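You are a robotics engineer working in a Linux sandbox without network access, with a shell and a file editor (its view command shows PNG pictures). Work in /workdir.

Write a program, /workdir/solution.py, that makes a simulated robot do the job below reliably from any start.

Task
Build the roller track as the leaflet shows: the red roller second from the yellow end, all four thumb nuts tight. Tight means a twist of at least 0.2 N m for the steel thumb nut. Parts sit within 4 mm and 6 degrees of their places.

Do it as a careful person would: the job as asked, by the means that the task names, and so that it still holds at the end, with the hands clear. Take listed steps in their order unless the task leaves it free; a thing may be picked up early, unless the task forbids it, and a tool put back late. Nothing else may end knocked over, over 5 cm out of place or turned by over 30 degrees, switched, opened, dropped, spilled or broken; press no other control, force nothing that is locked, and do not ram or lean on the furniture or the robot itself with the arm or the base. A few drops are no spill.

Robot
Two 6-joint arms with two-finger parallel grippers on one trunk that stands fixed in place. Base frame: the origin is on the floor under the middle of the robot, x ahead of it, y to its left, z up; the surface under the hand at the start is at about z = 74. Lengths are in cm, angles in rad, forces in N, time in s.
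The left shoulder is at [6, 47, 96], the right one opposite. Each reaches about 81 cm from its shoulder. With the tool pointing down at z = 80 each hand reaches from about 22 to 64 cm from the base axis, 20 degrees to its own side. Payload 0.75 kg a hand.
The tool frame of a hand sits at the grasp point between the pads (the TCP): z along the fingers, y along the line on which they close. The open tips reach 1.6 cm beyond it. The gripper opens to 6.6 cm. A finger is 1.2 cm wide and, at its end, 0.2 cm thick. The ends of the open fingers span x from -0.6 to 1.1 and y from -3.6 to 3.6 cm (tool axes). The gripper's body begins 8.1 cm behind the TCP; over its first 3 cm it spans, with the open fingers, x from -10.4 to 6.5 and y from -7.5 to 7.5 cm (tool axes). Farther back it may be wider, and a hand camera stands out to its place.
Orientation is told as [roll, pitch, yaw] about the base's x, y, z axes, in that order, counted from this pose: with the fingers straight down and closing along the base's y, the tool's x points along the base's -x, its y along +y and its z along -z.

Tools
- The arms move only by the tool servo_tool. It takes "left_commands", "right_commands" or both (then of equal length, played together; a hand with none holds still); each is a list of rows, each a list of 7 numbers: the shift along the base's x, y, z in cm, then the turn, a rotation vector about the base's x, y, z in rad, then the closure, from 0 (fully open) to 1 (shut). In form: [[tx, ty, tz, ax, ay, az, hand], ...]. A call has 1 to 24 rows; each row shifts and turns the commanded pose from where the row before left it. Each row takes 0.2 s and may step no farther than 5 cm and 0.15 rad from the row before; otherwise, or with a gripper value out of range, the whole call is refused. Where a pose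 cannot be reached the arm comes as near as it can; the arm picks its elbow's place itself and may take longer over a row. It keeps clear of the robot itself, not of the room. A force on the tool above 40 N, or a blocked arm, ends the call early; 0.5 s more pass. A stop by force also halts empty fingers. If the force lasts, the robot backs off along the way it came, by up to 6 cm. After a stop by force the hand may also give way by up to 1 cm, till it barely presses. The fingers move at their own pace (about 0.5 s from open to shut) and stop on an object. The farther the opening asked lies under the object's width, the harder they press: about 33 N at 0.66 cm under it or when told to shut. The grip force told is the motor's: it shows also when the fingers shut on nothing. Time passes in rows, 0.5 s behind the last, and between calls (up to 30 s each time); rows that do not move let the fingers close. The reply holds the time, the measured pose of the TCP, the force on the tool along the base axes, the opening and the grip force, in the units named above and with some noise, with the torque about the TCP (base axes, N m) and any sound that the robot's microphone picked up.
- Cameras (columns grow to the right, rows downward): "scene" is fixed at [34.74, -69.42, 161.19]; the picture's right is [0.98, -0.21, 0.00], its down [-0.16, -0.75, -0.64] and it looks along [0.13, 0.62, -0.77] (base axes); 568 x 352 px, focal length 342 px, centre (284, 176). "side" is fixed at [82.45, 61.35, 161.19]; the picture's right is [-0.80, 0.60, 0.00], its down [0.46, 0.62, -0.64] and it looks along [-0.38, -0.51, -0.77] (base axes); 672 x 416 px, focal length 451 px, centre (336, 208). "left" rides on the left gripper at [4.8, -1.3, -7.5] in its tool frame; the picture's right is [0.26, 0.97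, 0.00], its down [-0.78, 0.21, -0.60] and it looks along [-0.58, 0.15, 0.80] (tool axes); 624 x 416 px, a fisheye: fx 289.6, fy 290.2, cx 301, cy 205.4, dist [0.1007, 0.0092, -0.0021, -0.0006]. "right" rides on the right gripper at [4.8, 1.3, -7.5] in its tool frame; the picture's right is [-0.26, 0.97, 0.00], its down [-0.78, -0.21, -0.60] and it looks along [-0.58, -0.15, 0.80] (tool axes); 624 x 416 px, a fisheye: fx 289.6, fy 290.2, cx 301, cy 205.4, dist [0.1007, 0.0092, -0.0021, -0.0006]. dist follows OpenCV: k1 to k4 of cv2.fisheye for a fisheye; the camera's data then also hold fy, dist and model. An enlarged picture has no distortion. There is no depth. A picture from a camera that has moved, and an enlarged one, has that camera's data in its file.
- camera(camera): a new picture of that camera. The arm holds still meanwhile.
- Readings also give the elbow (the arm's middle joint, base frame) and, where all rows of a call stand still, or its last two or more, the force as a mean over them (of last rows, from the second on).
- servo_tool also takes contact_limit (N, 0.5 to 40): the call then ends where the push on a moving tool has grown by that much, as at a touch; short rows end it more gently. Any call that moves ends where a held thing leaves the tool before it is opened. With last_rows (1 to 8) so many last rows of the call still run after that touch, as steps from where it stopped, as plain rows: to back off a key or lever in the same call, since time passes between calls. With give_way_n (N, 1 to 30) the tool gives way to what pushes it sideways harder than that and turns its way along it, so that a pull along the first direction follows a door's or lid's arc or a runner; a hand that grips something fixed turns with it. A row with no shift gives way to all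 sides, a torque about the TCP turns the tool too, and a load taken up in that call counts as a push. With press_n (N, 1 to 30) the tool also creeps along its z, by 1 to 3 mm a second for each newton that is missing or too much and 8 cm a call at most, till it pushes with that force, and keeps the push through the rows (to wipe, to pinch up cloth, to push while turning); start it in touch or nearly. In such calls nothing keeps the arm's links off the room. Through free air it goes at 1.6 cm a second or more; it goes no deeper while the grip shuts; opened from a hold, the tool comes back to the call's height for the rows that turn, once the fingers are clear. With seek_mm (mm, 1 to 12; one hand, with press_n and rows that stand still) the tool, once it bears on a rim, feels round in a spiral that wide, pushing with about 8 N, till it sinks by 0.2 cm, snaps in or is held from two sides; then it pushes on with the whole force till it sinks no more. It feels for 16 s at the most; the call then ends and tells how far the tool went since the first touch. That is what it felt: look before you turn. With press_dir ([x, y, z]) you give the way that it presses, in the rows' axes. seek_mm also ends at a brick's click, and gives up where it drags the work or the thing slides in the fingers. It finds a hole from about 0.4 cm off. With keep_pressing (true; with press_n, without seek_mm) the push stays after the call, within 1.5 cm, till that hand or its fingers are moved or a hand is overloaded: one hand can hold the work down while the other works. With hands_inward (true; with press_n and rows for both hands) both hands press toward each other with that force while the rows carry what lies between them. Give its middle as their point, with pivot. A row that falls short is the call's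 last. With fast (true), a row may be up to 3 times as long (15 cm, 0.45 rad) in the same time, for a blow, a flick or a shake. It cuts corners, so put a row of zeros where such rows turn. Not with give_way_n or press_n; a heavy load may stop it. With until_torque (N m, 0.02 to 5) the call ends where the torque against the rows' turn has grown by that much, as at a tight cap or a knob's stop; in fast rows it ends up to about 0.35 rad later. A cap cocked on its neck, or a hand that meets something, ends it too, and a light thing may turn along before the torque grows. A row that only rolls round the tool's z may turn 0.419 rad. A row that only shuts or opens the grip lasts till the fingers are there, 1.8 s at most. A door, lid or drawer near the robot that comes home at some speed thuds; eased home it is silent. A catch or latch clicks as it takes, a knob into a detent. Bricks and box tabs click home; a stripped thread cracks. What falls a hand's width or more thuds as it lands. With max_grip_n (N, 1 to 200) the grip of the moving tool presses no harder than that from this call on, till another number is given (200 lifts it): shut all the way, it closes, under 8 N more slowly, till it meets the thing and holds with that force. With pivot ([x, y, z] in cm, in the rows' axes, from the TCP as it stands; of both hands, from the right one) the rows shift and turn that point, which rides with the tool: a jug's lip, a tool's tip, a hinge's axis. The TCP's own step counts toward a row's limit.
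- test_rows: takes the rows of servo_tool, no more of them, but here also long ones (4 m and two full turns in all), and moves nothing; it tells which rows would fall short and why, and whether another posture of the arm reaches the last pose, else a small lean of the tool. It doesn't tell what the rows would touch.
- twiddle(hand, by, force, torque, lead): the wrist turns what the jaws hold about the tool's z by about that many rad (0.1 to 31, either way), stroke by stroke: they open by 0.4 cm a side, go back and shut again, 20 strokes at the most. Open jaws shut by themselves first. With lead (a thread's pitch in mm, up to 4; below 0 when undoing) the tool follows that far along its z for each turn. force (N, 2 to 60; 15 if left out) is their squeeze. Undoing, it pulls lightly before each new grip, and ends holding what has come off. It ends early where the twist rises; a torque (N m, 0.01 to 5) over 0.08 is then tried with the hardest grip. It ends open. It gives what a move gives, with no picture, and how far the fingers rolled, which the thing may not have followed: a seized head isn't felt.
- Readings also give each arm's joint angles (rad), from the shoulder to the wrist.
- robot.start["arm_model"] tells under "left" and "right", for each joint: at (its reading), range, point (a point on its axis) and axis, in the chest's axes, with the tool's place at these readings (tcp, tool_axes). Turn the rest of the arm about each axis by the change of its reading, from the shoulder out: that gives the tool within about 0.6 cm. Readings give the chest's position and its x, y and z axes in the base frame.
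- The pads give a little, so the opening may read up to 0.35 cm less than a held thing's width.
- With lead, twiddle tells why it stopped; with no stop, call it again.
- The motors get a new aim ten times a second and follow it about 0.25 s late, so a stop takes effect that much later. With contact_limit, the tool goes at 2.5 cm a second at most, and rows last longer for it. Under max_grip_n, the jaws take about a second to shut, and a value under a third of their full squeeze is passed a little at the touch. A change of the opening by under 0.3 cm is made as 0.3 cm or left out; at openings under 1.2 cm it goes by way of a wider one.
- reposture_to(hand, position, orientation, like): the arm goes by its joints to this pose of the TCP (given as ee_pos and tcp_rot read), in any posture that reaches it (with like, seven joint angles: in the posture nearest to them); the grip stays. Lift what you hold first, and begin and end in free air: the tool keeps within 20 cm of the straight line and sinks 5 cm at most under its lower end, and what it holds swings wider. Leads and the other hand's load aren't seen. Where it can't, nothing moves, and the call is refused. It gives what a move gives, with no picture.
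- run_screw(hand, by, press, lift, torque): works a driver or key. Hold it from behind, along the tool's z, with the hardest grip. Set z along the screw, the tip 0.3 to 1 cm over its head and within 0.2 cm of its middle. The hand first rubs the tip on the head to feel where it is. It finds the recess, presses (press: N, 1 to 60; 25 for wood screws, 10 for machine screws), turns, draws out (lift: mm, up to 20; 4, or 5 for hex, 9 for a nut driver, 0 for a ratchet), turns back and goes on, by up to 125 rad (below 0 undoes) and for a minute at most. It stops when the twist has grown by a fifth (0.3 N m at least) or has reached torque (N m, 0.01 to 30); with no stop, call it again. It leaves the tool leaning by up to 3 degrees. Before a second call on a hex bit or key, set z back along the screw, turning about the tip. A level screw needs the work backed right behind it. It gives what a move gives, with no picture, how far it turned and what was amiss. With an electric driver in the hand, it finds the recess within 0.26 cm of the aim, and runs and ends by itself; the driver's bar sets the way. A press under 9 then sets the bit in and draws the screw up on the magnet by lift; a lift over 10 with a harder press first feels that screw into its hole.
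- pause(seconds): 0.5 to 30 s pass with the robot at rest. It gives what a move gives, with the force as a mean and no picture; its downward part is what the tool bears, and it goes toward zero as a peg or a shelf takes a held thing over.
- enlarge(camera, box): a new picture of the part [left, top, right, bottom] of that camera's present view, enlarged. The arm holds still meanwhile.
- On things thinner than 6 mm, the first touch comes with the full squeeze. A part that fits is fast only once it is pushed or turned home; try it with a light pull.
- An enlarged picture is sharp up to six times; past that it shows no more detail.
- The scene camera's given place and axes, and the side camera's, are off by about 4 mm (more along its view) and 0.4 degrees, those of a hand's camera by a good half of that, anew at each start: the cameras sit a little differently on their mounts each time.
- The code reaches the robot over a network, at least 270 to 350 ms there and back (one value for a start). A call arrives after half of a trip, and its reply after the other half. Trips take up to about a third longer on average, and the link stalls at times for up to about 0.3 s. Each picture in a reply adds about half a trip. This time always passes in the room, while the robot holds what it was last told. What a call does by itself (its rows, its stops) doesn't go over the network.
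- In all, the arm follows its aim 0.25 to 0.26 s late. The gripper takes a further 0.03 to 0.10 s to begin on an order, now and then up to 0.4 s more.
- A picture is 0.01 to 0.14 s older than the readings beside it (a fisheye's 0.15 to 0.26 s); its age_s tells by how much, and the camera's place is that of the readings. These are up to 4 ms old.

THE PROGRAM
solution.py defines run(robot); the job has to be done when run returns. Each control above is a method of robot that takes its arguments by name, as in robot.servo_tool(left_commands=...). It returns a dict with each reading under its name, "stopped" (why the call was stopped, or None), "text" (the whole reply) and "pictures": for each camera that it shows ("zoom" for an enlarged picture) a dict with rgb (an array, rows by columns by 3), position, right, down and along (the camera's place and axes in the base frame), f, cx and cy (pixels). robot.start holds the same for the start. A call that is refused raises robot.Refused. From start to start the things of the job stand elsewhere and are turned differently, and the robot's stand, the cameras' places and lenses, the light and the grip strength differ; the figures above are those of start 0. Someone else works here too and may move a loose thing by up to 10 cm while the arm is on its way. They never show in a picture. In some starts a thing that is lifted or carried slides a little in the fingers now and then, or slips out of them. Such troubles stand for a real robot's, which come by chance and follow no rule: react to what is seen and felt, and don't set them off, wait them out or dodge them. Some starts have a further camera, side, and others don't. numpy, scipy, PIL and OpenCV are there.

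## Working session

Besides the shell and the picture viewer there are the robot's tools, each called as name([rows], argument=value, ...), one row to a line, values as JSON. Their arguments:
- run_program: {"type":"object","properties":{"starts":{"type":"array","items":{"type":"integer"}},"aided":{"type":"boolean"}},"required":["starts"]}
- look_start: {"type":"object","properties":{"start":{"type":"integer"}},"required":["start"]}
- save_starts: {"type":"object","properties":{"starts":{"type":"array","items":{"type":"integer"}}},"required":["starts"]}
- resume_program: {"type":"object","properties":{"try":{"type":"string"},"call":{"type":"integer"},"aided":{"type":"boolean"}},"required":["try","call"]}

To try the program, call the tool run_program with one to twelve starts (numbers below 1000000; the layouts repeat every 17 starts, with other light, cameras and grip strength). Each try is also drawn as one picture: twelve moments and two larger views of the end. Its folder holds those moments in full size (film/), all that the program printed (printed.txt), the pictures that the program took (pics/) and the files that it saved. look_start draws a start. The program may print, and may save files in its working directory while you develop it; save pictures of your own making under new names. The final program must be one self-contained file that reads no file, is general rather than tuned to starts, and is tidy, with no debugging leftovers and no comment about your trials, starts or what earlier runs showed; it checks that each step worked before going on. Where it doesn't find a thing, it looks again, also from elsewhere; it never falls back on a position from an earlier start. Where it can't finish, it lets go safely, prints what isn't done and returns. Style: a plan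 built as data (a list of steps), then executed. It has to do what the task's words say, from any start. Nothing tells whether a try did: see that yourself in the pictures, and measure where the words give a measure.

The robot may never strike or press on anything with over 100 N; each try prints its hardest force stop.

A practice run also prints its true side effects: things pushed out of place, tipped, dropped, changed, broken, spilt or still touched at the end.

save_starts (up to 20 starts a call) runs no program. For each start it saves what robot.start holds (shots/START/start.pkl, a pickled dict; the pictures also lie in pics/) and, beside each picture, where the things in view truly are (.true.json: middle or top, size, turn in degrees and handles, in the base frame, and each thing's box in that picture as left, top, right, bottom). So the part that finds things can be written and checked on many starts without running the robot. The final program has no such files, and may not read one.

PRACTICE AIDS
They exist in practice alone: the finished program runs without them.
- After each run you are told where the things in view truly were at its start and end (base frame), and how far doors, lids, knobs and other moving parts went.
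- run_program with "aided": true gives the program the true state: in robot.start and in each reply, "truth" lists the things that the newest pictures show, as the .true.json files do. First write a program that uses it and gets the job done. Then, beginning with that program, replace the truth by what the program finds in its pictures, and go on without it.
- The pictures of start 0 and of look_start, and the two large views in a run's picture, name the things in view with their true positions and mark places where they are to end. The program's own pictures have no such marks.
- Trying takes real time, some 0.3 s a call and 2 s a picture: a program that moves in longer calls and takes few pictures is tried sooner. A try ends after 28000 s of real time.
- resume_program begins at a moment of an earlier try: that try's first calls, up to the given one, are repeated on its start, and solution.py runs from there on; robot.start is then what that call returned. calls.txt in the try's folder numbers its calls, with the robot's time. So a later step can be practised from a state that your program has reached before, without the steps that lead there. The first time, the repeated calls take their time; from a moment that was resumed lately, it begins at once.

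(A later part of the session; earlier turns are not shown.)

run_program(starts=[3000,3001,3002,3003,3004,3005,3006,3007,3008,3009,3010,3011], aided=false)

```text
start 3000: the program ran to its end; ended at 1740 s after 936 calls; force stops 0; side effects: none; picture: runs/042_start3000/film.png
truly, at the start (base frame, cm): track frame middle [53.6, 7.6, 78.0], turned -96.0 degrees; plain roller middle [53.4, 44.7, 76.1], turned -95.0 degrees; plain roller middle [52.9, 38.7, 76.1], turned -95.0 degrees; plain roller middle [57.4, -20.0, 76.1], turned -91.0 degrees; plain roller middle [57.3, -26.0, 76.1], turned -91.0 degrees; brake roller middle [52.4, 32.7, 76.1], turned -95.0 degrees; plain roller middle [57.2, -32.0, 76.1], turned -91.0 degrees; guide rail middle [29.9, 5.1, 75.1], turned -87.0 degrees; guide rail middle [37.3, 6.4, 75.1], turned -93.0 degrees; end stop middle [34.6, 31.5, 76.3], turned 94.0 degrees; entry block middle [33.0, 43.2, 75.3], turned 159.0 degrees; steel thumb nut middle [45.1, -15.9, 74.7], turned 102.0 degrees; steel thumb nut middle [26.9, -19.5, 74.7], turned -104.0 degrees; steel thumb nut middle [37.8, -24.8, 74.7], turned -34.0 degrees; steel thumb nut middle [42.4, -34.9, 74.7], turned -48.0 degrees; roller rest middle [52.9, 38.7, 74.5], turned -95.0 degrees
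truly, at the end (base frame, cm): track frame middle [33.5, 0.3, 78.0], turned -90.0 degrees; plain roller middle [33.5, 12.7, 78.2], turned -90.0 degrees; plain roller middle [33.5, 7.8, 78.2], turned -90.0 degrees; plain roller middle [33.5, 2.7, 78.2], turned -90.0 degrees; plain roller middle [33.4, -2.2, 78.2], turned -90.0 degrees; brake roller middle [33.4, -7.2, 78.2], turned -90.0 degrees; plain roller middle [33.4, -12.3, 78.2], turned -90.0 degrees; guide rail middle [24.8, 0.1, 79.9], turned -90.0 degrees; guide rail middle [42.2, 0.3, 79.9], turned -90.0 degrees; end stop middle [33.6, -15.5, 79.3], turned -90.0 degrees; entry block middle [33.4, 16.0, 78.3], turned 90.0 degrees; steel thumb nut middle [42.1, 10.3, 81.7], turned 86.0 degrees; steel thumb nut middle [24.7, 10.2, 81.7], turned 178.0 degrees; steel thumb nut middle [42.2, -9.7, 81.7], turned -78.0 degrees; steel thumb nut middle [24.8, -9.8, 81.7], turned -23.0 degrees; roller rest middle [52.9, 38.7, 74.5], turned -95.0 degrees
mount red roller 1: a move was stopped: stopped in row 6 (left hand): the held thing left the tool; the commanded pose is now the measured one
mount plain roller 3: a move was stopped: stopped in row 7 (right hand): the held thing left the tool; the commanded pose is now the measured one
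The roller track is built, and its four thumb nuts are tight.

start 3001: the program ran to its end; ended at 1639 s after 861 calls; force stops 0; side effects: none; picture: runs/042_start3001/film.png
truly, at the start (base frame, cm): track frame middle [52.7, -0.7, 78.0], turned -94.0 degrees; plain roller middle [48.4, 38.2, 76.1], turned -69.0 degrees; plain roller middle [50.5, 32.7, 76.1], turned -69.0 degrees; plain roller middle [57.1, -24.5, 76.1], turned -83.0 degrees; plain roller middle [57.8, -30.4, 76.1], turned -83.0 degrees; brake roller middle [52.7, 27.1, 76.1], turned -69.0 degrees; plain roller middle [58.5, -36.4, 76.1], turned -83.0 degrees; guide rail middle [30.2, 0.4, 75.1], turned -94.0 degrees; guide rail middle [36.6, -0.7, 75.1], turned -85.0 degrees; end stop middle [37.2, 26.2, 76.3], turned 7.0 degrees; entry block middle [31.0, 34.2, 75.3], turned 10.0 degrees; steel thumb nut middle [39.6, -28.1, 74.7], turned -32.0 degrees; steel thumb nut middle [30.6, -38.2, 74.7], turned 141.0 degrees; steel thumb nut middle [34.5, -24.6, 74.7], turned -176.0 degrees; steel thumb nut middle [37.3, -32.8, 74.7], turned 90.0 degrees; roller rest middle [57.8, -30.4, 74.5], turned -83.0 degrees
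truly, at the end (base frame, cm): track frame middle [34.0, 0.4, 78.0], turned -89.0 degrees; plain roller middle [33.8, 12.9, 78.2], turned -89.0 degrees; plain roller middle [33.9, 7.9, 78.2], turned -89.0 degrees; plain roller middle [33.9, 2.9, 78.2], turned -89.0 degrees; plain roller middle [34.0, -2.1, 78.2], turned -89.0 degrees; brake roller middle [34.2, -7.2, 78.2], turned -89.0 degrees; plain roller middle [34.1, -12.1, 78.2], turned -89.0 degrees; guide rail middle [42.8, 0.6, 79.9], turned -89.0 degrees; guide rail middle [25.4, 0.2, 79.9], turned -89.0 degrees; end stop middle [34.3, -15.4, 79.3], turned -89.0 degrees; entry block middle [33.9, 16.2, 78.3], turned 91.0 degrees; steel thumb nut middle [42.6, 10.5, 81.7], turned 8.0 degrees; steel thumb nut middle [42.8, -9.5, 81.7], turned 146.0 degrees; steel thumb nut middle [25.2, 10.3, 81.7], turned 151.0 degrees; steel thumb nut middle [25.4, -9.7, 81.7], turned 77.0 degrees; roller rest middle [50.5, 32.7, 74.5], turned -69.0 degrees
The roller track is built, and its four thumb nuts are tight.

start 3002: the program ran to its end; ended at 1492 s after 796 calls; force stops 0; side effects: none; picture: runs/042_start3002/film.png
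truly, at the start (base frame, cm): track frame middle [49.2, -6.4, 78.0], turned -92.0 degrees; plain roller middle [52.6, 32.1, 76.1], turned -88.0 degrees; plain roller middle [52.8, 26.1, 76.1], turned -88.0 degrees; plain roller middle [51.8, -28.4, 76.1], turned -89.0 degrees; plain roller middle [51.9, -34.4, 76.1], turned -89.0 degrees; brake roller middle [53.1, 20.1, 76.1], turned -88.0 degrees; plain roller middle [56.7, -49.7, 75.5], turned 97.0 degrees; guide rail middle [29.5, -10.9, 75.1], turned -93.0 degrees; guide rail middle [35.9, -5.4, 75.1], turned -91.0 degrees; end stop middle [40.1, 36.8, 76.3], turned 170.0 degrees; entry block middle [34.6, 24.4, 75.3], turned 101.0 degrees; steel thumb nut middle [31.3, -33.7, 74.7], turned -75.0 degrees; steel thumb nut middle [41.4, -41.0, 74.7], turned 121.0 degrees; steel thumb nut middle [39.6, -31.8, 74.7], turned -66.0 degrees; steel thumb nut middle [34.2, -49.4, 74.7], turned 149.0 degrees; roller rest middle [51.9, -34.4, 74.5], turned -89.0 degrees
truly, at the end (base frame, cm): track frame middle [33.6, -1.5, 78.0], turned -89.0 degrees; plain roller middle [33.4, 10.9, 78.2], turned -89.0 degrees; plain roller middle [33.4, 6.0, 78.2], turned -89.0 degrees; plain roller middle [33.7, 1.0, 78.2], turned -89.0 degrees; plain roller middle [33.6, -4.0, 78.2], turned -89.0 degrees; brake roller middle [33.9, -9.0, 78.2], turned -89.0 degrees; plain roller middle [33.8, -14.0, 78.2], turned 91.0 degrees; guide rail middle [42.4, -1.2, 79.9], turned -89.0 degrees; guide rail middle [25.0, -1.7, 79.9], turned 91.0 degrees; end stop middle [34.0, -17.3, 79.3], turned 91.0 degrees; entry block middle [33.2, 14.3, 78.3], turned 91.0 degrees; steel thumb nut middle [24.7, 8.3, 81.7], turned -67.0 degrees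; steel thumb nut middle [25.2, -11.7, 81.7], turned 145.0 degrees; steel thumb nut middle [42.1, 8.7, 81.7], turned -24.0 degrees; steel thumb nut middle [42.6, -11.3, 81.7], turned -171.0 degrees; roller rest middle [51.9, -34.3, 74.5], turned -90.0 degrees
The roller track is built, and its four thumb nuts are tight.

start 3003: the program ran to its end; ended at 1658 s after 900 calls; force stops 0; side effects: none; picture: runs/042_start3003/film.png
truly, at the start (base frame, cm): track frame middle [57.6, 6.3, 78.0], turned -86.0 degrees; plain roller middle [57.4, 55.7, 75.5], turned -129.0 degrees; plain roller middle [60.7, 36.2, 76.1], turned -87.0 degrees; plain roller middle [64.2, -21.5, 76.1], turned -112.0 degrees; plain roller middle [62.0, -27.1, 76.1], turned -112.0 degrees; brake roller middle [61.0, 30.2, 76.1], turned -87.0 degrees; plain roller middle [59.8, -32.7, 76.1], turned -112.0 degrees; guide rail middle [32.2, 7.6, 75.1], turned -85.0 degrees; guide rail middle [38.5, 6.4, 75.1], turned -91.0 degrees; end stop middle [41.4, 33.2, 76.3], turned 6.0 degrees; entry block middle [43.9, 49.6, 75.3], turned -160.0 degrees; steel thumb nut middle [46.5, -16.3, 74.7], turned -37.0 degrees; steel thumb nut middle [46.9, -23.7, 74.7], turned -129.0 degrees; steel thumb nut middle [35.3, -29.4, 74.7], turned -170.0 degrees; steel thumb nut middle [47.6, -29.1, 74.7], turned -67.0 degrees
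truly, at the end (base frame, cm): track frame middle [38.8, -0.1, 78.0], turned -90.0 degrees; plain roller middle [38.8, 12.4, 78.2], turned -90.0 degrees; plain roller middle [38.8, 7.4, 78.2], turned -90.0 degrees; plain roller middle [38.9, 2.4, 78.2], turned -90.0 degrees; plain roller middle [38.8, -2.6, 78.2], turned -90.0 degrees; brake roller middle [38.8, -7.7, 78.2], turned -90.0 degrees; plain roller middle [38.9, -12.6, 78.2], turned -90.0 degrees; guide rail middle [47.6, -0.1, 79.9], turned -90.0 degrees; guide rail middle [30.2, -0.1, 79.9], turned -90.0 degrees; end stop middle [38.8, -15.9, 79.3], turned -90.0 degrees; entry block middle [38.9, 15.7, 78.3], turned -90.0 degrees; steel thumb nut middle [47.5, 9.8, 81.7], turned -1.0 degrees; steel thumb nut middle [30.1, 9.9, 81.7], turned -130.0 degrees; steel thumb nut middle [30.1, -10.1, 81.7], turned 142.0 degrees; steel thumb nut middle [47.5, -10.2, 81.7], turned -89.0 degrees; roller rest middle [60.7, 36.3, 74.5], turned -87.0 degrees
lay each rail ready: the rail does not lie as it did
mount thumb nut 1: a move was stopped: stopped in row 8 (left hand): the held thing left the tool; the commanded pose is now the measured one
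The roller track is built, and its four thumb nuts are tight.

start 3004: the program ran to its end; ended at 1761 s after 941 calls; force stops 0; side effects: none; picture: runs/042_start3004/film.png
truly, at the start (base frame, cm): track frame middle [49.6, 0.6, 78.0], turned -96.0 degrees; plain roller middle [52.0, 35.3, 76.1], turned -95.0 degrees; plain roller middle [51.5, 29.3, 76.1], turned -95.0 degrees; plain roller middle [54.3, -23.9, 76.1], turned -73.0 degrees; plain roller middle [56.0, -29.7, 76.1], turned -73.0 degrees; brake roller middle [51.0, 23.4, 76.1], turned -95.0 degrees; plain roller middle [57.8, -35.4, 76.1], turned -73.0 degrees; guide rail middle [27.9, 1.3, 75.1], turned -84.0 degrees; guide rail middle [34.5, -0.4, 75.1], turned -93.0 degrees; end stop middle [34.1, 32.1, 76.3], turned 95.0 degrees; entry block middle [38.4, 45.8, 75.3], turned 81.0 degrees; steel thumb nut middle [29.2, -20.8, 74.7], turned -84.0 degrees; steel thumb nut middle [40.1, -37.4, 74.7], turned 30.0 degrees; steel thumb nut middle [28.1, -30.7, 74.7], turned -152.0 degrees; steel thumb nut middle [51.4, -47.7, 74.7], turned 170.0 degrees; roller rest middle [56.0, -29.7, 74.5], turned -73.0 degrees
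truly, at the end (base frame, cm): track frame middle [34.1, 0.1, 78.0], turned -90.0 degrees; plain roller middle [34.2, 12.5, 78.2], turned -90.0 degrees; plain roller middle [34.0, 7.6, 78.2], turned -90.0 degrees; plain roller middle [34.2, 2.6, 78.2], turned -90.0 degrees; plain roller middle [34.0, -2.4, 78.2], turned -90.0 degrees; brake roller middle [34.0, -7.4, 78.2], turned -90.0 degrees; plain roller middle [34.1, -12.4, 78.2], turned -90.0 degrees; guide rail middle [25.3, 0.0, 79.9], turned -90.0 degrees; guide rail middle [42.8, 0.0, 79.9], turned -90.0 degrees; end stop middle [34.1, -15.7, 79.3], turned -90.0 degrees; entry block middle [34.0, 15.9, 78.3], turned 90.0 degrees; steel thumb nut middle [42.7, 10.1, 81.7], turned -134.0 degrees; steel thumb nut middle [42.8, -9.9, 81.7], turned 42.0 degrees; steel thumb nut middle [25.3, 10.0, 81.7], turned -149.0 degrees; steel thumb nut middle [25.4, -10.0, 81.7], turned -165.0 degrees; roller rest middle [51.5, 29.4, 74.5], turned -95.0 degrees
mount plain roller 5: a move was stopped: stopped in row 7 (left hand): the held thing left the tool; the commanded pose is now the measured one
The roller track is built, and its four thumb nuts are tight.

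start 3005: the program ran to its end; ended at 1449 s after 489 calls; force stops 0; side effects: none; picture: runs/042_start3005/film.png
truly, at the start (base frame, cm): track frame middle [58.7, 5.3, 78.0], turned -97.0 degrees; plain roller middle [50.4, 40.9, 76.1], turned -87.0 degrees; plain roller middle [50.7, 34.9, 76.1], turned -87.0 degrees; plain roller middle [53.3, -19.1, 76.1], turned -85.0 degrees; plain roller middle [53.8, -25.0, 76.1], turned -85.0 degrees; brake roller middle [51.0, 28.9, 76.1], turned -87.0 degrees; plain roller middle [54.3, -31.0, 76.1], turned -85.0 degrees; guide rail middle [31.2, 8.3, 75.1], turned -92.0 degrees; guide rail middle [38.7, 7.3, 75.1], turned -96.0 degrees; end stop middle [34.4, 34.5, 76.3], turned 46.0 degrees; entry block middle [68.2, 40.6, 75.3], turned -55.0 degrees; steel thumb nut middle [37.5, -13.8, 74.7], turned 36.0 degrees; steel thumb nut middle [33.1, -22.1, 74.7], turned 52.0 degrees; steel thumb nut middle [40.6, -23.3, 74.7], turned -158.0 degrees; steel thumb nut middle [53.3, -39.0, 74.7], turned 150.0 degrees; roller rest middle [53.8, -25.0, 74.5], turned -85.0 degrees
truly, at the end (base frame, cm): track frame middle [58.7, 5.3, 78.0], turned -97.0 degrees; plain roller middle [50.4, 40.9, 76.1], turned -87.0 degrees; plain roller middle [50.7, 34.9, 76.1], turned -87.0 degrees; plain roller middle [53.3, -19.1, 76.1], turned -85.0 degrees; plain roller middle [53.8, -25.0, 76.1], turned -85.0 degrees; brake roller middle [51.0, 28.9, 76.1], turned -87.0 degrees; plain roller middle [54.3, -31.0, 76.1], turned -85.0 degrees; guide rail middle [39.8, 17.6, 77.3], turned -64.0 degrees; guide rail middle [38.7, 7.3, 75.1], turned -96.0 degrees; end stop middle [34.4, 34.5, 76.3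], turned 46.0 degrees; entry block middle [68.2, 40.6, 75.3], turned -55.0 degrees; steel thumb nut middle [37.5, -13.8, 74.7], turned 36.0 degrees; steel thumb nut middle [33.1, -22.1, 74.7], turned 52.0 degrees; steel thumb nut middle [40.6, -23.3, 74.7], turned -158.0 degrees; steel thumb nut middle [53.3, -39.0, 74.7], turned 150.0 degrees; roller rest middle [50.7, 34.9, 74.5], turned -87.0 degrees
lay each rail ready: a move was stopped: stopped in row 10 (left hand): the held thing left the tool; the commanded pose is now the measured one
lay each rail ready: the rail does not lie as it did
set upright what has tipped over: a move was stopped: stopped in row 16 (left hand): the held thing left the tool; the commanded pose is now the measured one
set upright what has tipped over: the rail cannot be set upright
set upright what has tipped over: the rail cannot be set upright
set upright what has tipped over: the rail cannot be set upright
set upright what has tipped over: the rail cannot be set upright
set upright what has tipped over: the rail cannot be set upright
set upright what has tipped over: the rail cannot be set upright
Not done: set upright what has tipped over; find a way for the frame; lay each rail ready; lay each end stop ready; lay each entry block ready; lay each thumb nut ready; lay each red roller ready; lay each plain roller ready; draw the frame nearer; mount red roller 1; mount plain roller 1; mount plain roller 2; mount plain roller 3; mount plain roller 4; mount plain roller 5; mount end stop 1; mount entry block 1; mount rail 1; mount rail 2; mount thumb nut 1; tighten thumb nut 1; mount thumb nut 2; tighten thumb nut 2; mount thumb nut 3; tighten thumb nut 3; mount thumb nut 4; tighten thumb nut 4; check the track

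start 3006: the program ran to its end; ended at 1736 s after 871 calls; force stops 0; side effects: none; picture: runs/042_start3006/film.png
truly, at the start (base frame, cm): track frame middle [59.4, 7.4, 78.0], turned -89.0 degrees; plain roller middle [61.1, 52.3, 75.5], turned -102.0 degrees; plain roller middle [57.2, 36.1, 76.1], turned -93.0 degrees; plain roller middle [58.4, -15.2, 76.1], turned -93.0 degrees; plain roller middle [58.0, -21.2, 76.1], turned -93.0 degrees; brake roller middle [56.9, 30.1, 76.1], turned -93.0 degrees; plain roller middle [57.7, -27.2, 76.1], turned -93.0 degrees; guide rail middle [33.8, 4.0, 75.1], turned -90.0 degrees; guide rail middle [44.6, 4.3, 75.1], turned -95.0 degrees; end stop middle [40.3, 33.2, 76.3], turned 174.0 degrees; entry block middle [32.9, 40.8, 75.3], turned -24.0 degrees; steel thumb nut middle [34.3, -20.9, 74.7], turned 169.0 degrees; steel thumb nut middle [47.1, -33.6, 74.7], turned -50.0 degrees; steel thumb nut middle [43.8, -22.4, 74.7], turned -30.0 degrees; steel thumb nut middle [57.9, -37.0, 74.7], turned -167.0 degrees; roller rest middle [58.0, -21.2, 74.5], turned -93.0 degrees
truly, at the end (base frame, cm): track frame middle [38.5, 0.3, 78.0], turned -89.0 degrees; plain roller middle [38.3, 12.8, 78.2], turned -89.0 degrees; plain roller middle [38.3, 7.8, 78.2], turned -89.0 degrees; plain roller middle [38.5, 2.9, 78.2], turned -89.0 degrees; plain roller middle [38.8, -2.1, 78.2], turned -89.0 degrees; brake roller middle [38.9, -7.2, 78.2], turned -89.0 degrees; plain roller middle [38.8, -12.1, 78.2], turned -89.0 degrees; guide rail middle [47.3, 0.4, 79.9], turned -89.0 degrees; guide rail middle [29.9, 0.2, 79.9], turned 91.0 degrees; end stop middle [38.8, -15.4, 79.3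], turned 91.0 degrees; entry block middle [38.3, 16.1, 78.3], turned -89.0 degrees; steel thumb nut middle [29.7, 10.2, 81.7], turned 175.0 degrees; steel thumb nut middle [47.4, -9.5, 81.7], turned -84.0 degrees; steel thumb nut middle [47.1, 10.5, 81.7], turned -51.0 degrees; steel thumb nut middle [30.0, -9.8, 81.7], turned -145.0 degrees; roller rest middle [57.2, 36.0, 74.5], turned -93.0 degrees
lay each thumb nut ready: the thumb nut does not lie as it did
The roller track is built, and its four thumb nuts are tight.

start 3007: the program ran to its end; ended at 1595 s after 855 calls; force stops 0; side effects: none; picture: runs/042_start3007/film.png
truly, at the start (base frame, cm): track frame middle [51.0, 0.1, 78.0], turned -92.0 degrees; plain roller middle [54.7, 39.6, 76.1], turned -105.0 degrees; plain roller middle [53.2, 33.8, 76.1], turned -105.0 degrees; plain roller middle [55.6, -23.3, 76.1], turned -91.0 degrees; plain roller middle [55.5, -29.3, 76.1], turned -91.0 degrees; brake roller middle [51.6, 28.0, 76.1], turned -105.0 degrees; plain roller middle [55.5, -35.3, 76.1], turned -91.0 degrees; guide rail middle [29.1, 2.0, 75.1], turned -90.0 degrees; guide rail middle [35.6, 2.5, 75.1], turned -93.0 degrees; end stop middle [33.7, 44.5, 76.3], turned 28.0 degrees; entry block middle [35.6, 29.1, 75.3], turned 164.0 degrees; steel thumb nut middle [32.4, -26.7, 74.7], turned 127.0 degrees; steel thumb nut middle [44.5, -46.4, 74.7], turned 106.0 degrees; steel thumb nut middle [37.2, -19.4, 74.7], turned -77.0 degrees; steel thumb nut middle [40.2, -30.0, 74.7], turned -122.0 degrees; roller rest middle [55.5, -29.3, 74.5], turned -91.0 degrees
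truly, at the end (base frame, cm): track frame middle [33.8, 0.5, 78.0], turned -88.0 degrees; plain roller middle [33.5, 12.9, 78.2], turned -88.0 degrees; plain roller middle [33.6, 8.0, 78.2], turned -88.0 degrees; plain roller middle [33.9, 3.0, 78.2], turned -88.0 degrees; plain roller middle [34.1, -2.0, 78.2], turned -88.0 degrees; brake roller middle [34.0, -7.1, 78.2], turned -89.0 degrees; plain roller middle [34.3, -12.0, 78.2], turned -88.0 degrees; guide rail middle [42.6, 0.6, 79.9], turned -88.0 degrees; guide rail middle [25.2, 0.2, 79.9], turned -88.0 degrees; end stop middle [34.3, -15.3, 79.3], turned -88.0 degrees; entry block middle [33.5, 16.2, 78.3], turned -88.0 degrees; steel thumb nut middle [42.3, 10.7, 81.7], turned 85.0 degrees; steel thumb nut middle [42.8, -9.3, 81.7], turned 99.0 degrees; steel thumb nut middle [24.9, 10.2, 81.7], turned -65.0 degrees; steel thumb nut middle [25.4, -9.8, 81.7], turned -112.0 degrees; roller rest middle [53.2, 33.9, 74.5], turned -105.0 degrees
The roller track is built, and its four thumb nuts are tight.

start 3008: the program ran to its end; ended at 1798 s after 909 calls; force stops 0; side effects: none; picture: runs/042_start3008/film.png
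truly, at the start (base frame, cm): track frame middle [52.6, 2.0, 78.0], turned -87.0 degrees; plain roller middle [53.7, 37.0, 76.1], turned -101.0 degrees; plain roller middle [52.6, 31.1, 76.1], turned -101.0 degrees; plain roller middle [57.7, -28.3, 76.1], turned -129.0 degrees; plain roller middle [53.9, -33.0, 76.1], turned -129.0 degrees; brake roller middle [51.5, 25.3, 76.1], turned -101.0 degrees; plain roller middle [50.1, -37.7, 76.1], turned -129.0 degrees; guide rail middle [30.4, 4.5, 75.1], turned -90.0 degrees; guide rail middle [34.5, -11.0, 75.1], turned -91.0 degrees; end stop middle [37.5, 35.6, 76.3], turned 178.0 degrees; entry block middle [31.2, 34.2, 75.3], turned -14.0 degrees; steel thumb nut middle [34.5, -32.8, 74.7], turned -25.0 degrees; steel thumb nut middle [28.0, -30.4, 74.7], turned 85.0 degrees; steel thumb nut middle [28.2, -20.5, 74.7], turned -16.0 degrees; steel thumb nut middle [34.5, -42.4, 74.7], turned 148.0 degrees; roller rest middle [52.6, 31.1, 74.5], turned -101.0 degrees
truly, at the end (base frame, cm): track frame middle [33.9, 0.2, 78.0], turned -90.0 degrees; plain roller middle [33.9, 12.7, 78.2], turned -90.0 degrees; plain roller middle [33.9, 7.7, 78.2], turned -90.0 degrees; plain roller middle [34.1, 2.7, 78.2], turned -90.0 degrees; plain roller middle [33.8, -2.3, 78.2], turned -90.0 degrees; brake roller middle [34.1, -7.3, 78.2], turned -90.0 degrees; plain roller middle [34.1, -12.3, 78.2], turned -90.0 degrees; guide rail middle [42.6, 0.3, 79.9], turned -90.0 degrees; guide rail middle [25.2, 0.2, 79.9], turned -90.0 degrees; end stop middle [34.0, -15.6, 79.3], turned 90.0 degrees; entry block middle [33.8, 16.0, 78.3], turned 90.0 degrees; steel thumb nut middle [42.6, -9.8, 81.7], turned -100.0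 degrees; steel thumb nut middle [25.1, 10.2, 81.7], turned 92.0 degrees; steel thumb nut middle [42.5, 10.2, 81.7], turned -7.0 degrees; steel thumb nut middle [25.2, -9.8, 81.7], turned -175.0 degrees; roller rest middle [52.6, 31.1, 74.5], turned -101.0 degrees
lay each thumb nut ready: the thumb nut does not lie as it did
lay each thumb nut ready: the thumb nut does not lie as it did
The roller track is built, and its four thumb nuts are tight.

start 3009: the program ran to its end; ended at 1808 s after 902 calls; force stops 0; side effects: none; picture: runs/042_start3009/film.png
truly, at the start (base frame, cm): track frame middle [54.4, 0.7, 78.0], turned -87.0 degrees; plain roller middle [64.3, 37.8, 76.1], turned -127.0 degrees; plain roller middle [60.7, 33.0, 76.1], turned -127.0 degrees; plain roller middle [60.6, -27.1, 76.1], turned -71.0 degrees; plain roller middle [62.5, -32.8, 76.1], turned -71.0 degrees; brake roller middle [57.1, 28.2, 76.1], turned -127.0 degrees; plain roller middle [64.5, -38.4, 76.1], turned -71.0 degrees; guide rail middle [32.0, -0.6, 75.1], turned -88.0 degrees; guide rail middle [36.8, 0.8, 75.1], turned -89.0 degrees; end stop middle [40.1, 38.7, 76.3], turned -91.0 degrees; entry block middle [36.1, 28.8, 75.3], turned -135.0 degrees; steel thumb nut middle [35.3, -27.3, 74.7], turned 8.0 degrees; steel thumb nut middle [45.9, -25.2, 74.7], turned 80.0 degrees; steel thumb nut middle [35.3, -22.5, 74.7], turned 21.0 degrees; steel thumb nut middle [32.9, -40.5, 74.7], turned -155.0 degrees; roller rest middle [62.5, -32.8, 74.5], turned -71.0 degrees
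truly, at the end (base frame, cm): track frame middle [39.1, 0.4, 78.0], turned -90.0 degrees; plain roller middle [39.2, 12.8, 78.2], turned -90.0 degrees; plain roller middle [39.2, 7.9, 78.2], turned -90.0 degrees; plain roller middle [39.1, 2.9, 78.2], turned -90.0 degrees; plain roller middle [39.2, -2.1, 78.2], turned -90.0 degrees; brake roller middle [39.0, -7.1, 78.2], turned -90.0 degrees; plain roller middle [39.1, -12.1, 78.2], turned -90.0 degrees; guide rail middle [30.4, 0.2, 79.9], turned -89.0 degrees; guide rail middle [47.9, 0.3, 79.9], turned -90.0 degrees; end stop middle [39.1, -15.4, 79.3], turned 91.0 degrees; entry block middle [38.9, 16.2, 78.3], turned 90.0 degrees; steel thumb nut middle [47.8, -9.6, 81.7], turned -103.0 degrees; steel thumb nut middle [47.7, 10.4, 81.7], turned 119.0 degrees; steel thumb nut middle [30.3, 10.3, 81.7], turned 27.0 degrees; steel thumb nut middle [30.4, -9.7, 81.7], turned -119.0 degrees; roller rest middle [60.7, 32.9, 74.5], turned -127.0 degrees
mount entry block 1: a move was stopped: stopped in row 10 (left hand): the held thing left the tool; the commanded pose is now the measured one
The roller track is built, and its four thumb nuts are tight.

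start 3010: the program ran to its end; ended at 1810 s after 980 calls; force stops 0; side effects: none; picture: runs/042_start3010/film.png
truly, at the start (base frame, cm): track frame middle [59.6, -2.6, 78.0], turned -86.0 degrees; plain roller middle [58.6, 33.8, 76.1], turned -93.0 degrees; plain roller middle [58.3, 27.8, 76.1], turned -93.0 degrees; plain roller middle [51.0, -29.6, 76.1], turned -83.0 degrees; plain roller middle [51.8, -35.6, 76.1], turned -83.0 degrees; brake roller middle [57.9, 21.9, 76.1], turned -93.0 degrees; plain roller middle [52.5, -41.5, 76.1], turned -83.0 degrees; guide rail middle [34.8, -6.0, 75.1], turned 94.0 degrees; guide rail middle [40.0, -4.0, 75.1], turned -90.0 degrees; end stop middle [36.2, 17.2, 76.3], turned 87.0 degrees; entry block middle [37.0, 28.5, 75.3], turned -39.0 degrees; steel thumb nut middle [39.1, -32.6, 74.7], turned -38.0 degrees; steel thumb nut middle [39.8, -40.0, 74.7], turned -12.0 degrees; steel thumb nut middle [45.6, -19.0, 74.7], turned -77.0 degrees; steel thumb nut middle [55.6, -53.3, 74.7], turned 140.0 degrees; roller rest middle [51.8, -35.6, 74.5], turned -83.0 degrees
truly, at the end (base frame, cm): track frame middle [38.6, 0.0, 78.0], turned -90.0 degrees; plain roller middle [38.6, 12.5, 78.2], turned -90.0 degrees; plain roller middle [38.6, 7.5, 78.2], turned -90.0 degrees; plain roller middle [38.6, 2.5, 78.2], turned -90.0 degrees; plain roller middle [38.7, -2.5, 78.2], turned -90.0 degrees; brake roller middle [38.8, -7.6, 78.2], turned -90.0 degrees; plain roller middle [38.8, -12.5, 78.2], turned -90.0 degrees; guide rail middle [29.9, 0.1, 79.9], turned 90.0 degrees; guide rail middle [47.3, 0.0, 79.9], turned -90.0 degrees; end stop middle [38.7, -15.8, 79.3],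 turned -90.0 degrees; entry block middle [38.5, 15.7, 78.3], turned -90.0 degrees; steel thumb nut middle [47.2, 10.0, 81.7], turned -40.0 degrees; steel thumb nut middle [47.3, -10.0, 81.7], turned -8.0 degrees; steel thumb nut middle [29.8, 10.0, 81.7], turned -38.0 degrees; steel thumb nut middle [29.9, -10.0, 81.7], turned 115.0 degrees; roller rest middle [51.8, -35.7, 74.5], turned -82.0 degrees
tighten thumb nut 2: the thumb nut does not get tight
The roller track is built, and its four thumb nuts are tight.

start 3011: the program ran to its end; ended at 1031 s after 522 calls; force stops 0; side effects: rt roller0 on the floor; picture: runs/042_start3011/film.png
truly, at the start (base frame, cm): track frame middle [49.4, 11.1, 78.0], turned -94.0 degrees; plain roller middle [56.0, 59.5, 75.5], turned 106.0 degrees; plain roller middle [52.6, 41.9, 76.1], turned -88.0 degrees; plain roller middle [51.1, -14.9, 76.1], turned -83.0 degrees; plain roller middle [51.8, -20.9, 76.1], turned -83.0 degrees; brake roller middle [52.8, 35.9, 76.1], turned -88.0 degrees; plain roller middle [52.6, -26.8, 76.1], turned -83.0 degrees; guide rail middle [31.1, 13.2, 75.1], turned -89.0 degrees; guide rail middle [35.0, 11.0, 75.1], turned -90.0 degrees; end stop middle [37.9, 39.8, 76.3], turned 144.0 degrees; entry block middle [29.5, 43.7, 75.3], turned 6.0 degrees; steel thumb nut middle [26.6, 1.2, 74.7], turned -9.0 degrees; steel thumb nut middle [51.0, -34.0, 74.7], turned 86.0 degrees; steel thumb nut middle [38.4, -14.6, 74.7], turned 21.0 degrees; steel thumb nut middle [38.9, -19.8, 74.7], turned -31.0 degrees; roller rest middle [51.8, -20.9, 74.5], turned -83.0 degrees
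truly, at the end (base frame, cm): track frame middle [49.4, 11.1, 78.0], turned -94.0 degrees; plain roller middle [36.9, 68.5, 1.5], turned -48.0 degrees; plain roller middle [52.6, 41.9, 76.1], turned -88.0 degrees; plain roller middle [51.1, -14.9, 76.1], turned -83.0 degrees; plain roller middle [51.8, -20.9, 76.1], turned -83.0 degrees; brake roller middle [52.8, 35.9, 76.1], turned -88.0 degrees; plain roller middle [52.6, -26.8, 76.1], turned -83.0 degrees; guide rail middle [41.1, 60.1, 75.1], turned 30.0 degrees; guide rail middle [40.7, -34.6, 75.1], turned 121.0 degrees; end stop middle [36.1, -40.4, 76.3], turned -121.0 degrees; entry block middle [29.5, 43.7, 75.3], turned 6.0 degrees; steel thumb nut middle [38.0, 32.8, 74.7], turned 21.0 degrees; steel thumb nut middle [51.0, -34.0, 74.7], turned 86.0 degrees; steel thumb nut middle [36.0, -13.4, 74.7], turned 15.0 degrees; steel thumb nut middle [38.9, -19.8, 74.7], turned -31.0 degrees; roller rest middle [52.6, 41.9, 74.5], turned -88.0 degrees
lay each thumb nut ready: a move was stopped: stopped in row 8 (right hand): the held thing left the tool; the commanded pose is now the measured one
find the frame and the parts: not found: plain roller
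find the frame and the parts: not found: plain roller
find the frame and the parts: not found: plain roller
find the frame and the parts: not found: plain roller
find the frame and the parts: not found: plain roller
find the frame and the parts: not found: plain roller
find the frame and the parts: not found: plain roller
Not done: find the frame and the parts; set upright what has tipped over; find a way for the frame; lay each rail ready; lay each end stop ready; lay each entry block ready; lay each thumb nut ready; lay each red roller ready; lay each plain roller ready; draw the frame nearer; mount red roller 1; mount plain roller 1; mount plain roller 2; mount plain roller 3; mount plain roller 4; mount plain roller 5; mount end stop 1; mount entry block 1; mount rail 1; mount rail 2; mount thumb nut 1; tighten thumb nut 1; mount thumb nut 2; tighten thumb nut 2; mount thumb nut 3; tighten thumb nut 3; mount thumb nut 4; tighten thumb nut 4; check the track
```

```bash
cd /workdir; ls runs/042_start3005 runs/042_start3011; cat runs/042_start3005/printed.txt; echo ------; cat runs/042_start3011/printed.txt
```

```text
runs/042_start3005:
calls.txt
film
film.png
pics
printed.txt
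solution.py

runs/042_start3011:
calls.txt
film
film.png
pics
printed.txt
solution.py
lay each rail ready: a move was stopped: stopped in row 10 (left hand): the held thing left the tool; the commanded pose is now the measured one
lay each rail ready: the rail does not lie as it did
set upright what has tipped over: a move was stopped: stopped in row 16 (left hand): the held thing left the tool; the commanded pose is now the measured one
set upright what has tipped over: the rail cannot be set upright
set upright what has tipped over: the rail cannot be set upright
set upright what has tipped over: the rail cannot be set upright
set upright what has tipped over: the rail cannot be set upright
set upright what has tipped over: the rail cannot be set upright
set upright what has tipped over: the rail cannot be set upright
Not done: set upright what has tipped over; find a way for the frame; lay each rail ready; lay each end stop ready; lay each entry block ready; lay each thumb nut ready; lay each red roller ready; lay each plain roller ready; draw the frame nearer; mount red roller 1; mount plain roller 1; mount plain roller 2; mount plain roller 3; mount plain roller 4; mount plain roller 5; mount end stop 1; mount entry block 1; mount rail 1; mount rail 2; mount thumb nut 1; tighten thumb nut 1; mount thumb nut 2; tighten thumb nut 2; mount thumb nut 3; tighten thumb nut 3; mount thumb nut 4; tighten thumb nut 4; check the track
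------
lay each thumb nut ready: a move was stopped: stopped in row 8 (right hand): the held thing left the tool; the commanded pose is now the measured one
find the frame and the parts: not found: plain roller
find the frame and the parts: not found: plain roller
find the frame and the parts: not found: plain roller
find the frame and the parts: not found: plain roller
find the frame and the parts: not found: plain roller
find the frame and the parts: not found: plain roller
find the frame and the parts: not found: plain roller
Not done: find the frame and the parts; set upright what has tipped over; find a way for the frame; lay each rail ready; lay each end stop ready; lay each entry block ready; lay each thumb nut ready; lay each red roller ready; lay each plain roller ready; draw the frame nearer; mount red roller 1; mount plain roller 1; mount plain roller 2; mount plain roller 3; mount plain roller 4; mount plain roller 5; mount end stop 1; mount entry block 1; mount rail 1; mount rail 2; mount thumb nut 1; tighten thumb nut 1; mount thumb nut 2; tighten thumb nut 2; mount thumb nut 3; tighten thumb nut 3; mount thumb nut 4; tighten thumb nut 4; check the track
```

View /workdir/runs/042_start3005/film.png

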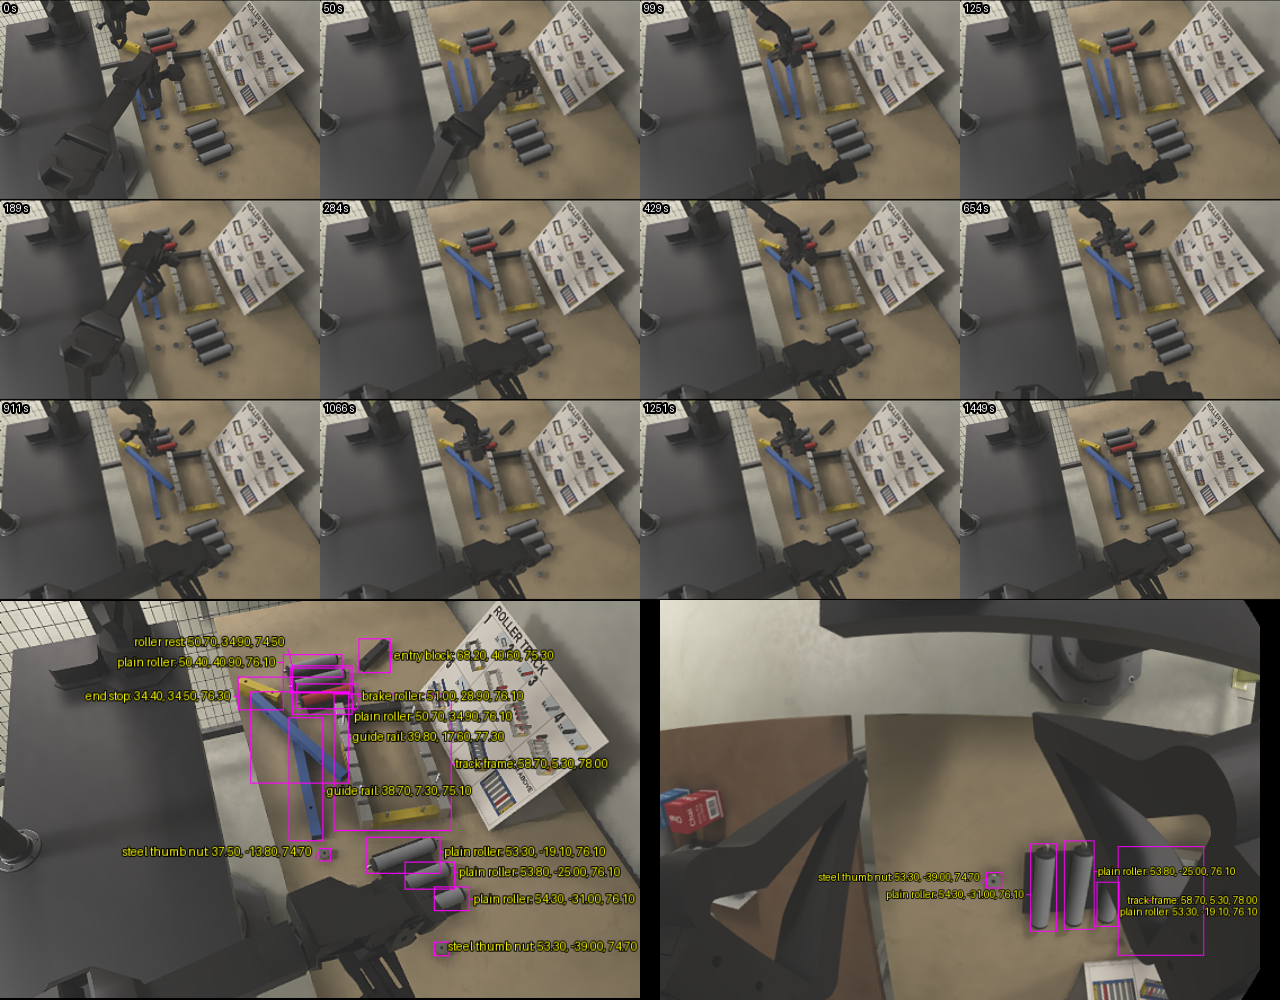

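View /workdir/runs/042_start3011/film.png

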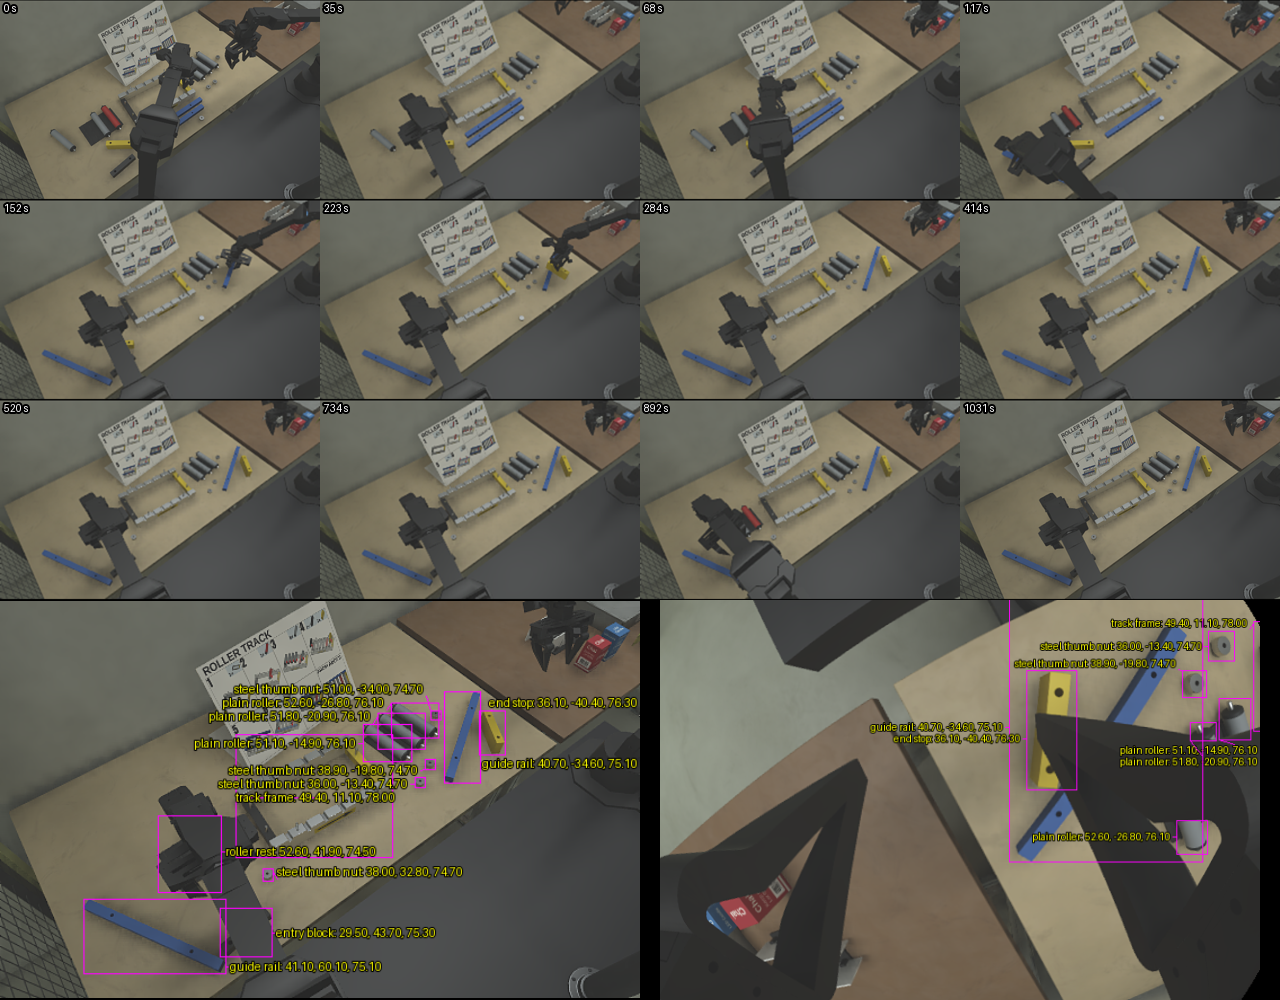

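```bash
cd /workdir; ls runs/042_start3011/film runs/042_start3011/pics | head -80; sed -n 1,110p runs/042_start3011/calls.txt | cut -c1-200
```

```text
runs/042_start3011/film:
00_0s.png
01_35s.png
02_68s.png
03_117s.png
04_152s.png
05_223s.png
06_284s.png
07_414s.png
08_520s.png
09_734s.png
10_892s.png
11_1031s.png

runs/042_start3011/pics:
000_left.json
000_left.png
000_right.json
000_right.png
000_scene.json
000_scene.png
000_side.json
000_side.png
006_left.json
006_left.png
009_left.json
009_left.png
011_left.json
011_left.png
014_left.json
014_left.png
016_left.json
016_left.png
018_left.json
018_left.png
022_right.json
022_right.png
025_right.json
025_right.png
027_right.json
027_right.png
030_right.json
030_right.png
032_right.json
032_right.png
034_right.json
034_right.png
038_right.json
038_right.png
041_right.json
041_right.png
045_left.json
045_left.png
048_left.json
048_left.png
052_left.json
052_left.png
060_left.json
060_left.png
064_left.json
064_left.png
074_left.json
074_left.png
078_right.json
078_right.png
089_right.json
089_right.png
093_right.json
093_right.png
102_right.json
102_right.png
106_left.json
106_left.png
112_left.json
112_left.png
116_left.json
116_left.png
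125_left.json
125_left.png
129_right.json
1 1.0 s reposture_to
2 2.2 s reposture_to
3 5.3 s servo_tool
4 8.2 s servo_tool
5 8.6 s camera
6 10.4 s servo_tool
7 10.8 s camera
8 12.7 s servo_tool
9 13.2 s camera
10 16.1 s servo_tool
11 16.4 s camera
12 18.4 s servo_tool
13 18.8 s camera
14 20.7 s servo_tool
15 21.1 s camera
16 24.2 s servo_tool
17 27.2 s servo_tool
18 27.6 s camera
19 29.5 s servo_tool
20 29.8 s camera
21 31.8 s servo_tool
22 32.2 s camera
23 35.1 s servo_tool
24 35.5 s camera
25 37.4 s servo_tool
26 37.8 s camera
27 39.7 s servo_tool
28 40.1 s camera
29 52.8 s servo_tool
30 53.2 s camera
31 59.4 s servo_tool
32 59.9 s camera
33 64.1 s servo_tool
34 68.2 s servo_tool
35 68.6 s camera
36 74.6 s servo_tool
37 75.0 s camera
38 88.0 s servo_tool
39 89.5 s servo_tool
40 89.9 s camera
41 91.6 s servo_tool
42 92.7 s servo_tool
43 93.7 s servo_tool
44 94.8 s servo_tool
45 96.3 s servo_tool
46 97.5 s servo_tool
47 98.0 s camera
48 103.9 s servo_tool
49 108.8 s servo_tool
50 109.2 s camera
51 110.5 s servo_tool
52 111.6 s servo_tool
53 112.7 s servo_tool
54 113.7 s servo_tool
55 115.1 s servo_tool
56 116.8 s servo_tool
57 118.1 s servo_tool
58 118.5 s camera
59 123.7 s servo_tool
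60 129.4 s servo_tool
61 129.8 s camera
62 131.4 s servo_tool
63 132.5 s servo_tool
64 133.5 s servo_tool
65 134.6 s servo_tool
66 136.1 s servo_tool
67 137.1 s servo_tool
68 138.3 s servo_tool
69 139.6 s servo_tool
70 140.0 s camera
71 146.2 s servo_tool
72 151.6 s servo_tool
73 152.0 s camera
74 153.3 s servo_tool
75 154.6 s servo_tool
76 155.8 s servo_tool
77 156.8 s servo_tool
78 157.9 s servo_tool
79 159.6 s servo_tool
80 160.8 s servo_tool
81 161.3 s camera
82 166.5 s servo_tool
83 169.9 s servo_tool
84 170.2 s camera
85 171.8 s servo_tool
86 172.9 s servo_tool
87 173.9 s servo_tool
88 175.6 s servo_tool
89 176.9 s servo_tool
90 177.3 s camera
91 183.2 s servo_tool
92 186.3 s servo_tool
93 186.7 s camera
94 188.1 s servo_tool
95 189.2 s servo_tool
96 190.3 s servo_tool
97 191.4 s servo_tool
98 192.8 s servo_tool
99 194.5 s servo_tool
100 195.8 s servo_tool
101 196.2 s camera
102 202.2 s servo_tool
103 207.3 s servo_tool
104 207.8 s camera
105 209.5 s servo_tool
106 210.8 s servo_tool
107 211.9 s servo_tool
108 213.4 s servo_tool
109 214.6 s servo_tool
110 215.6 s servo_tool
```

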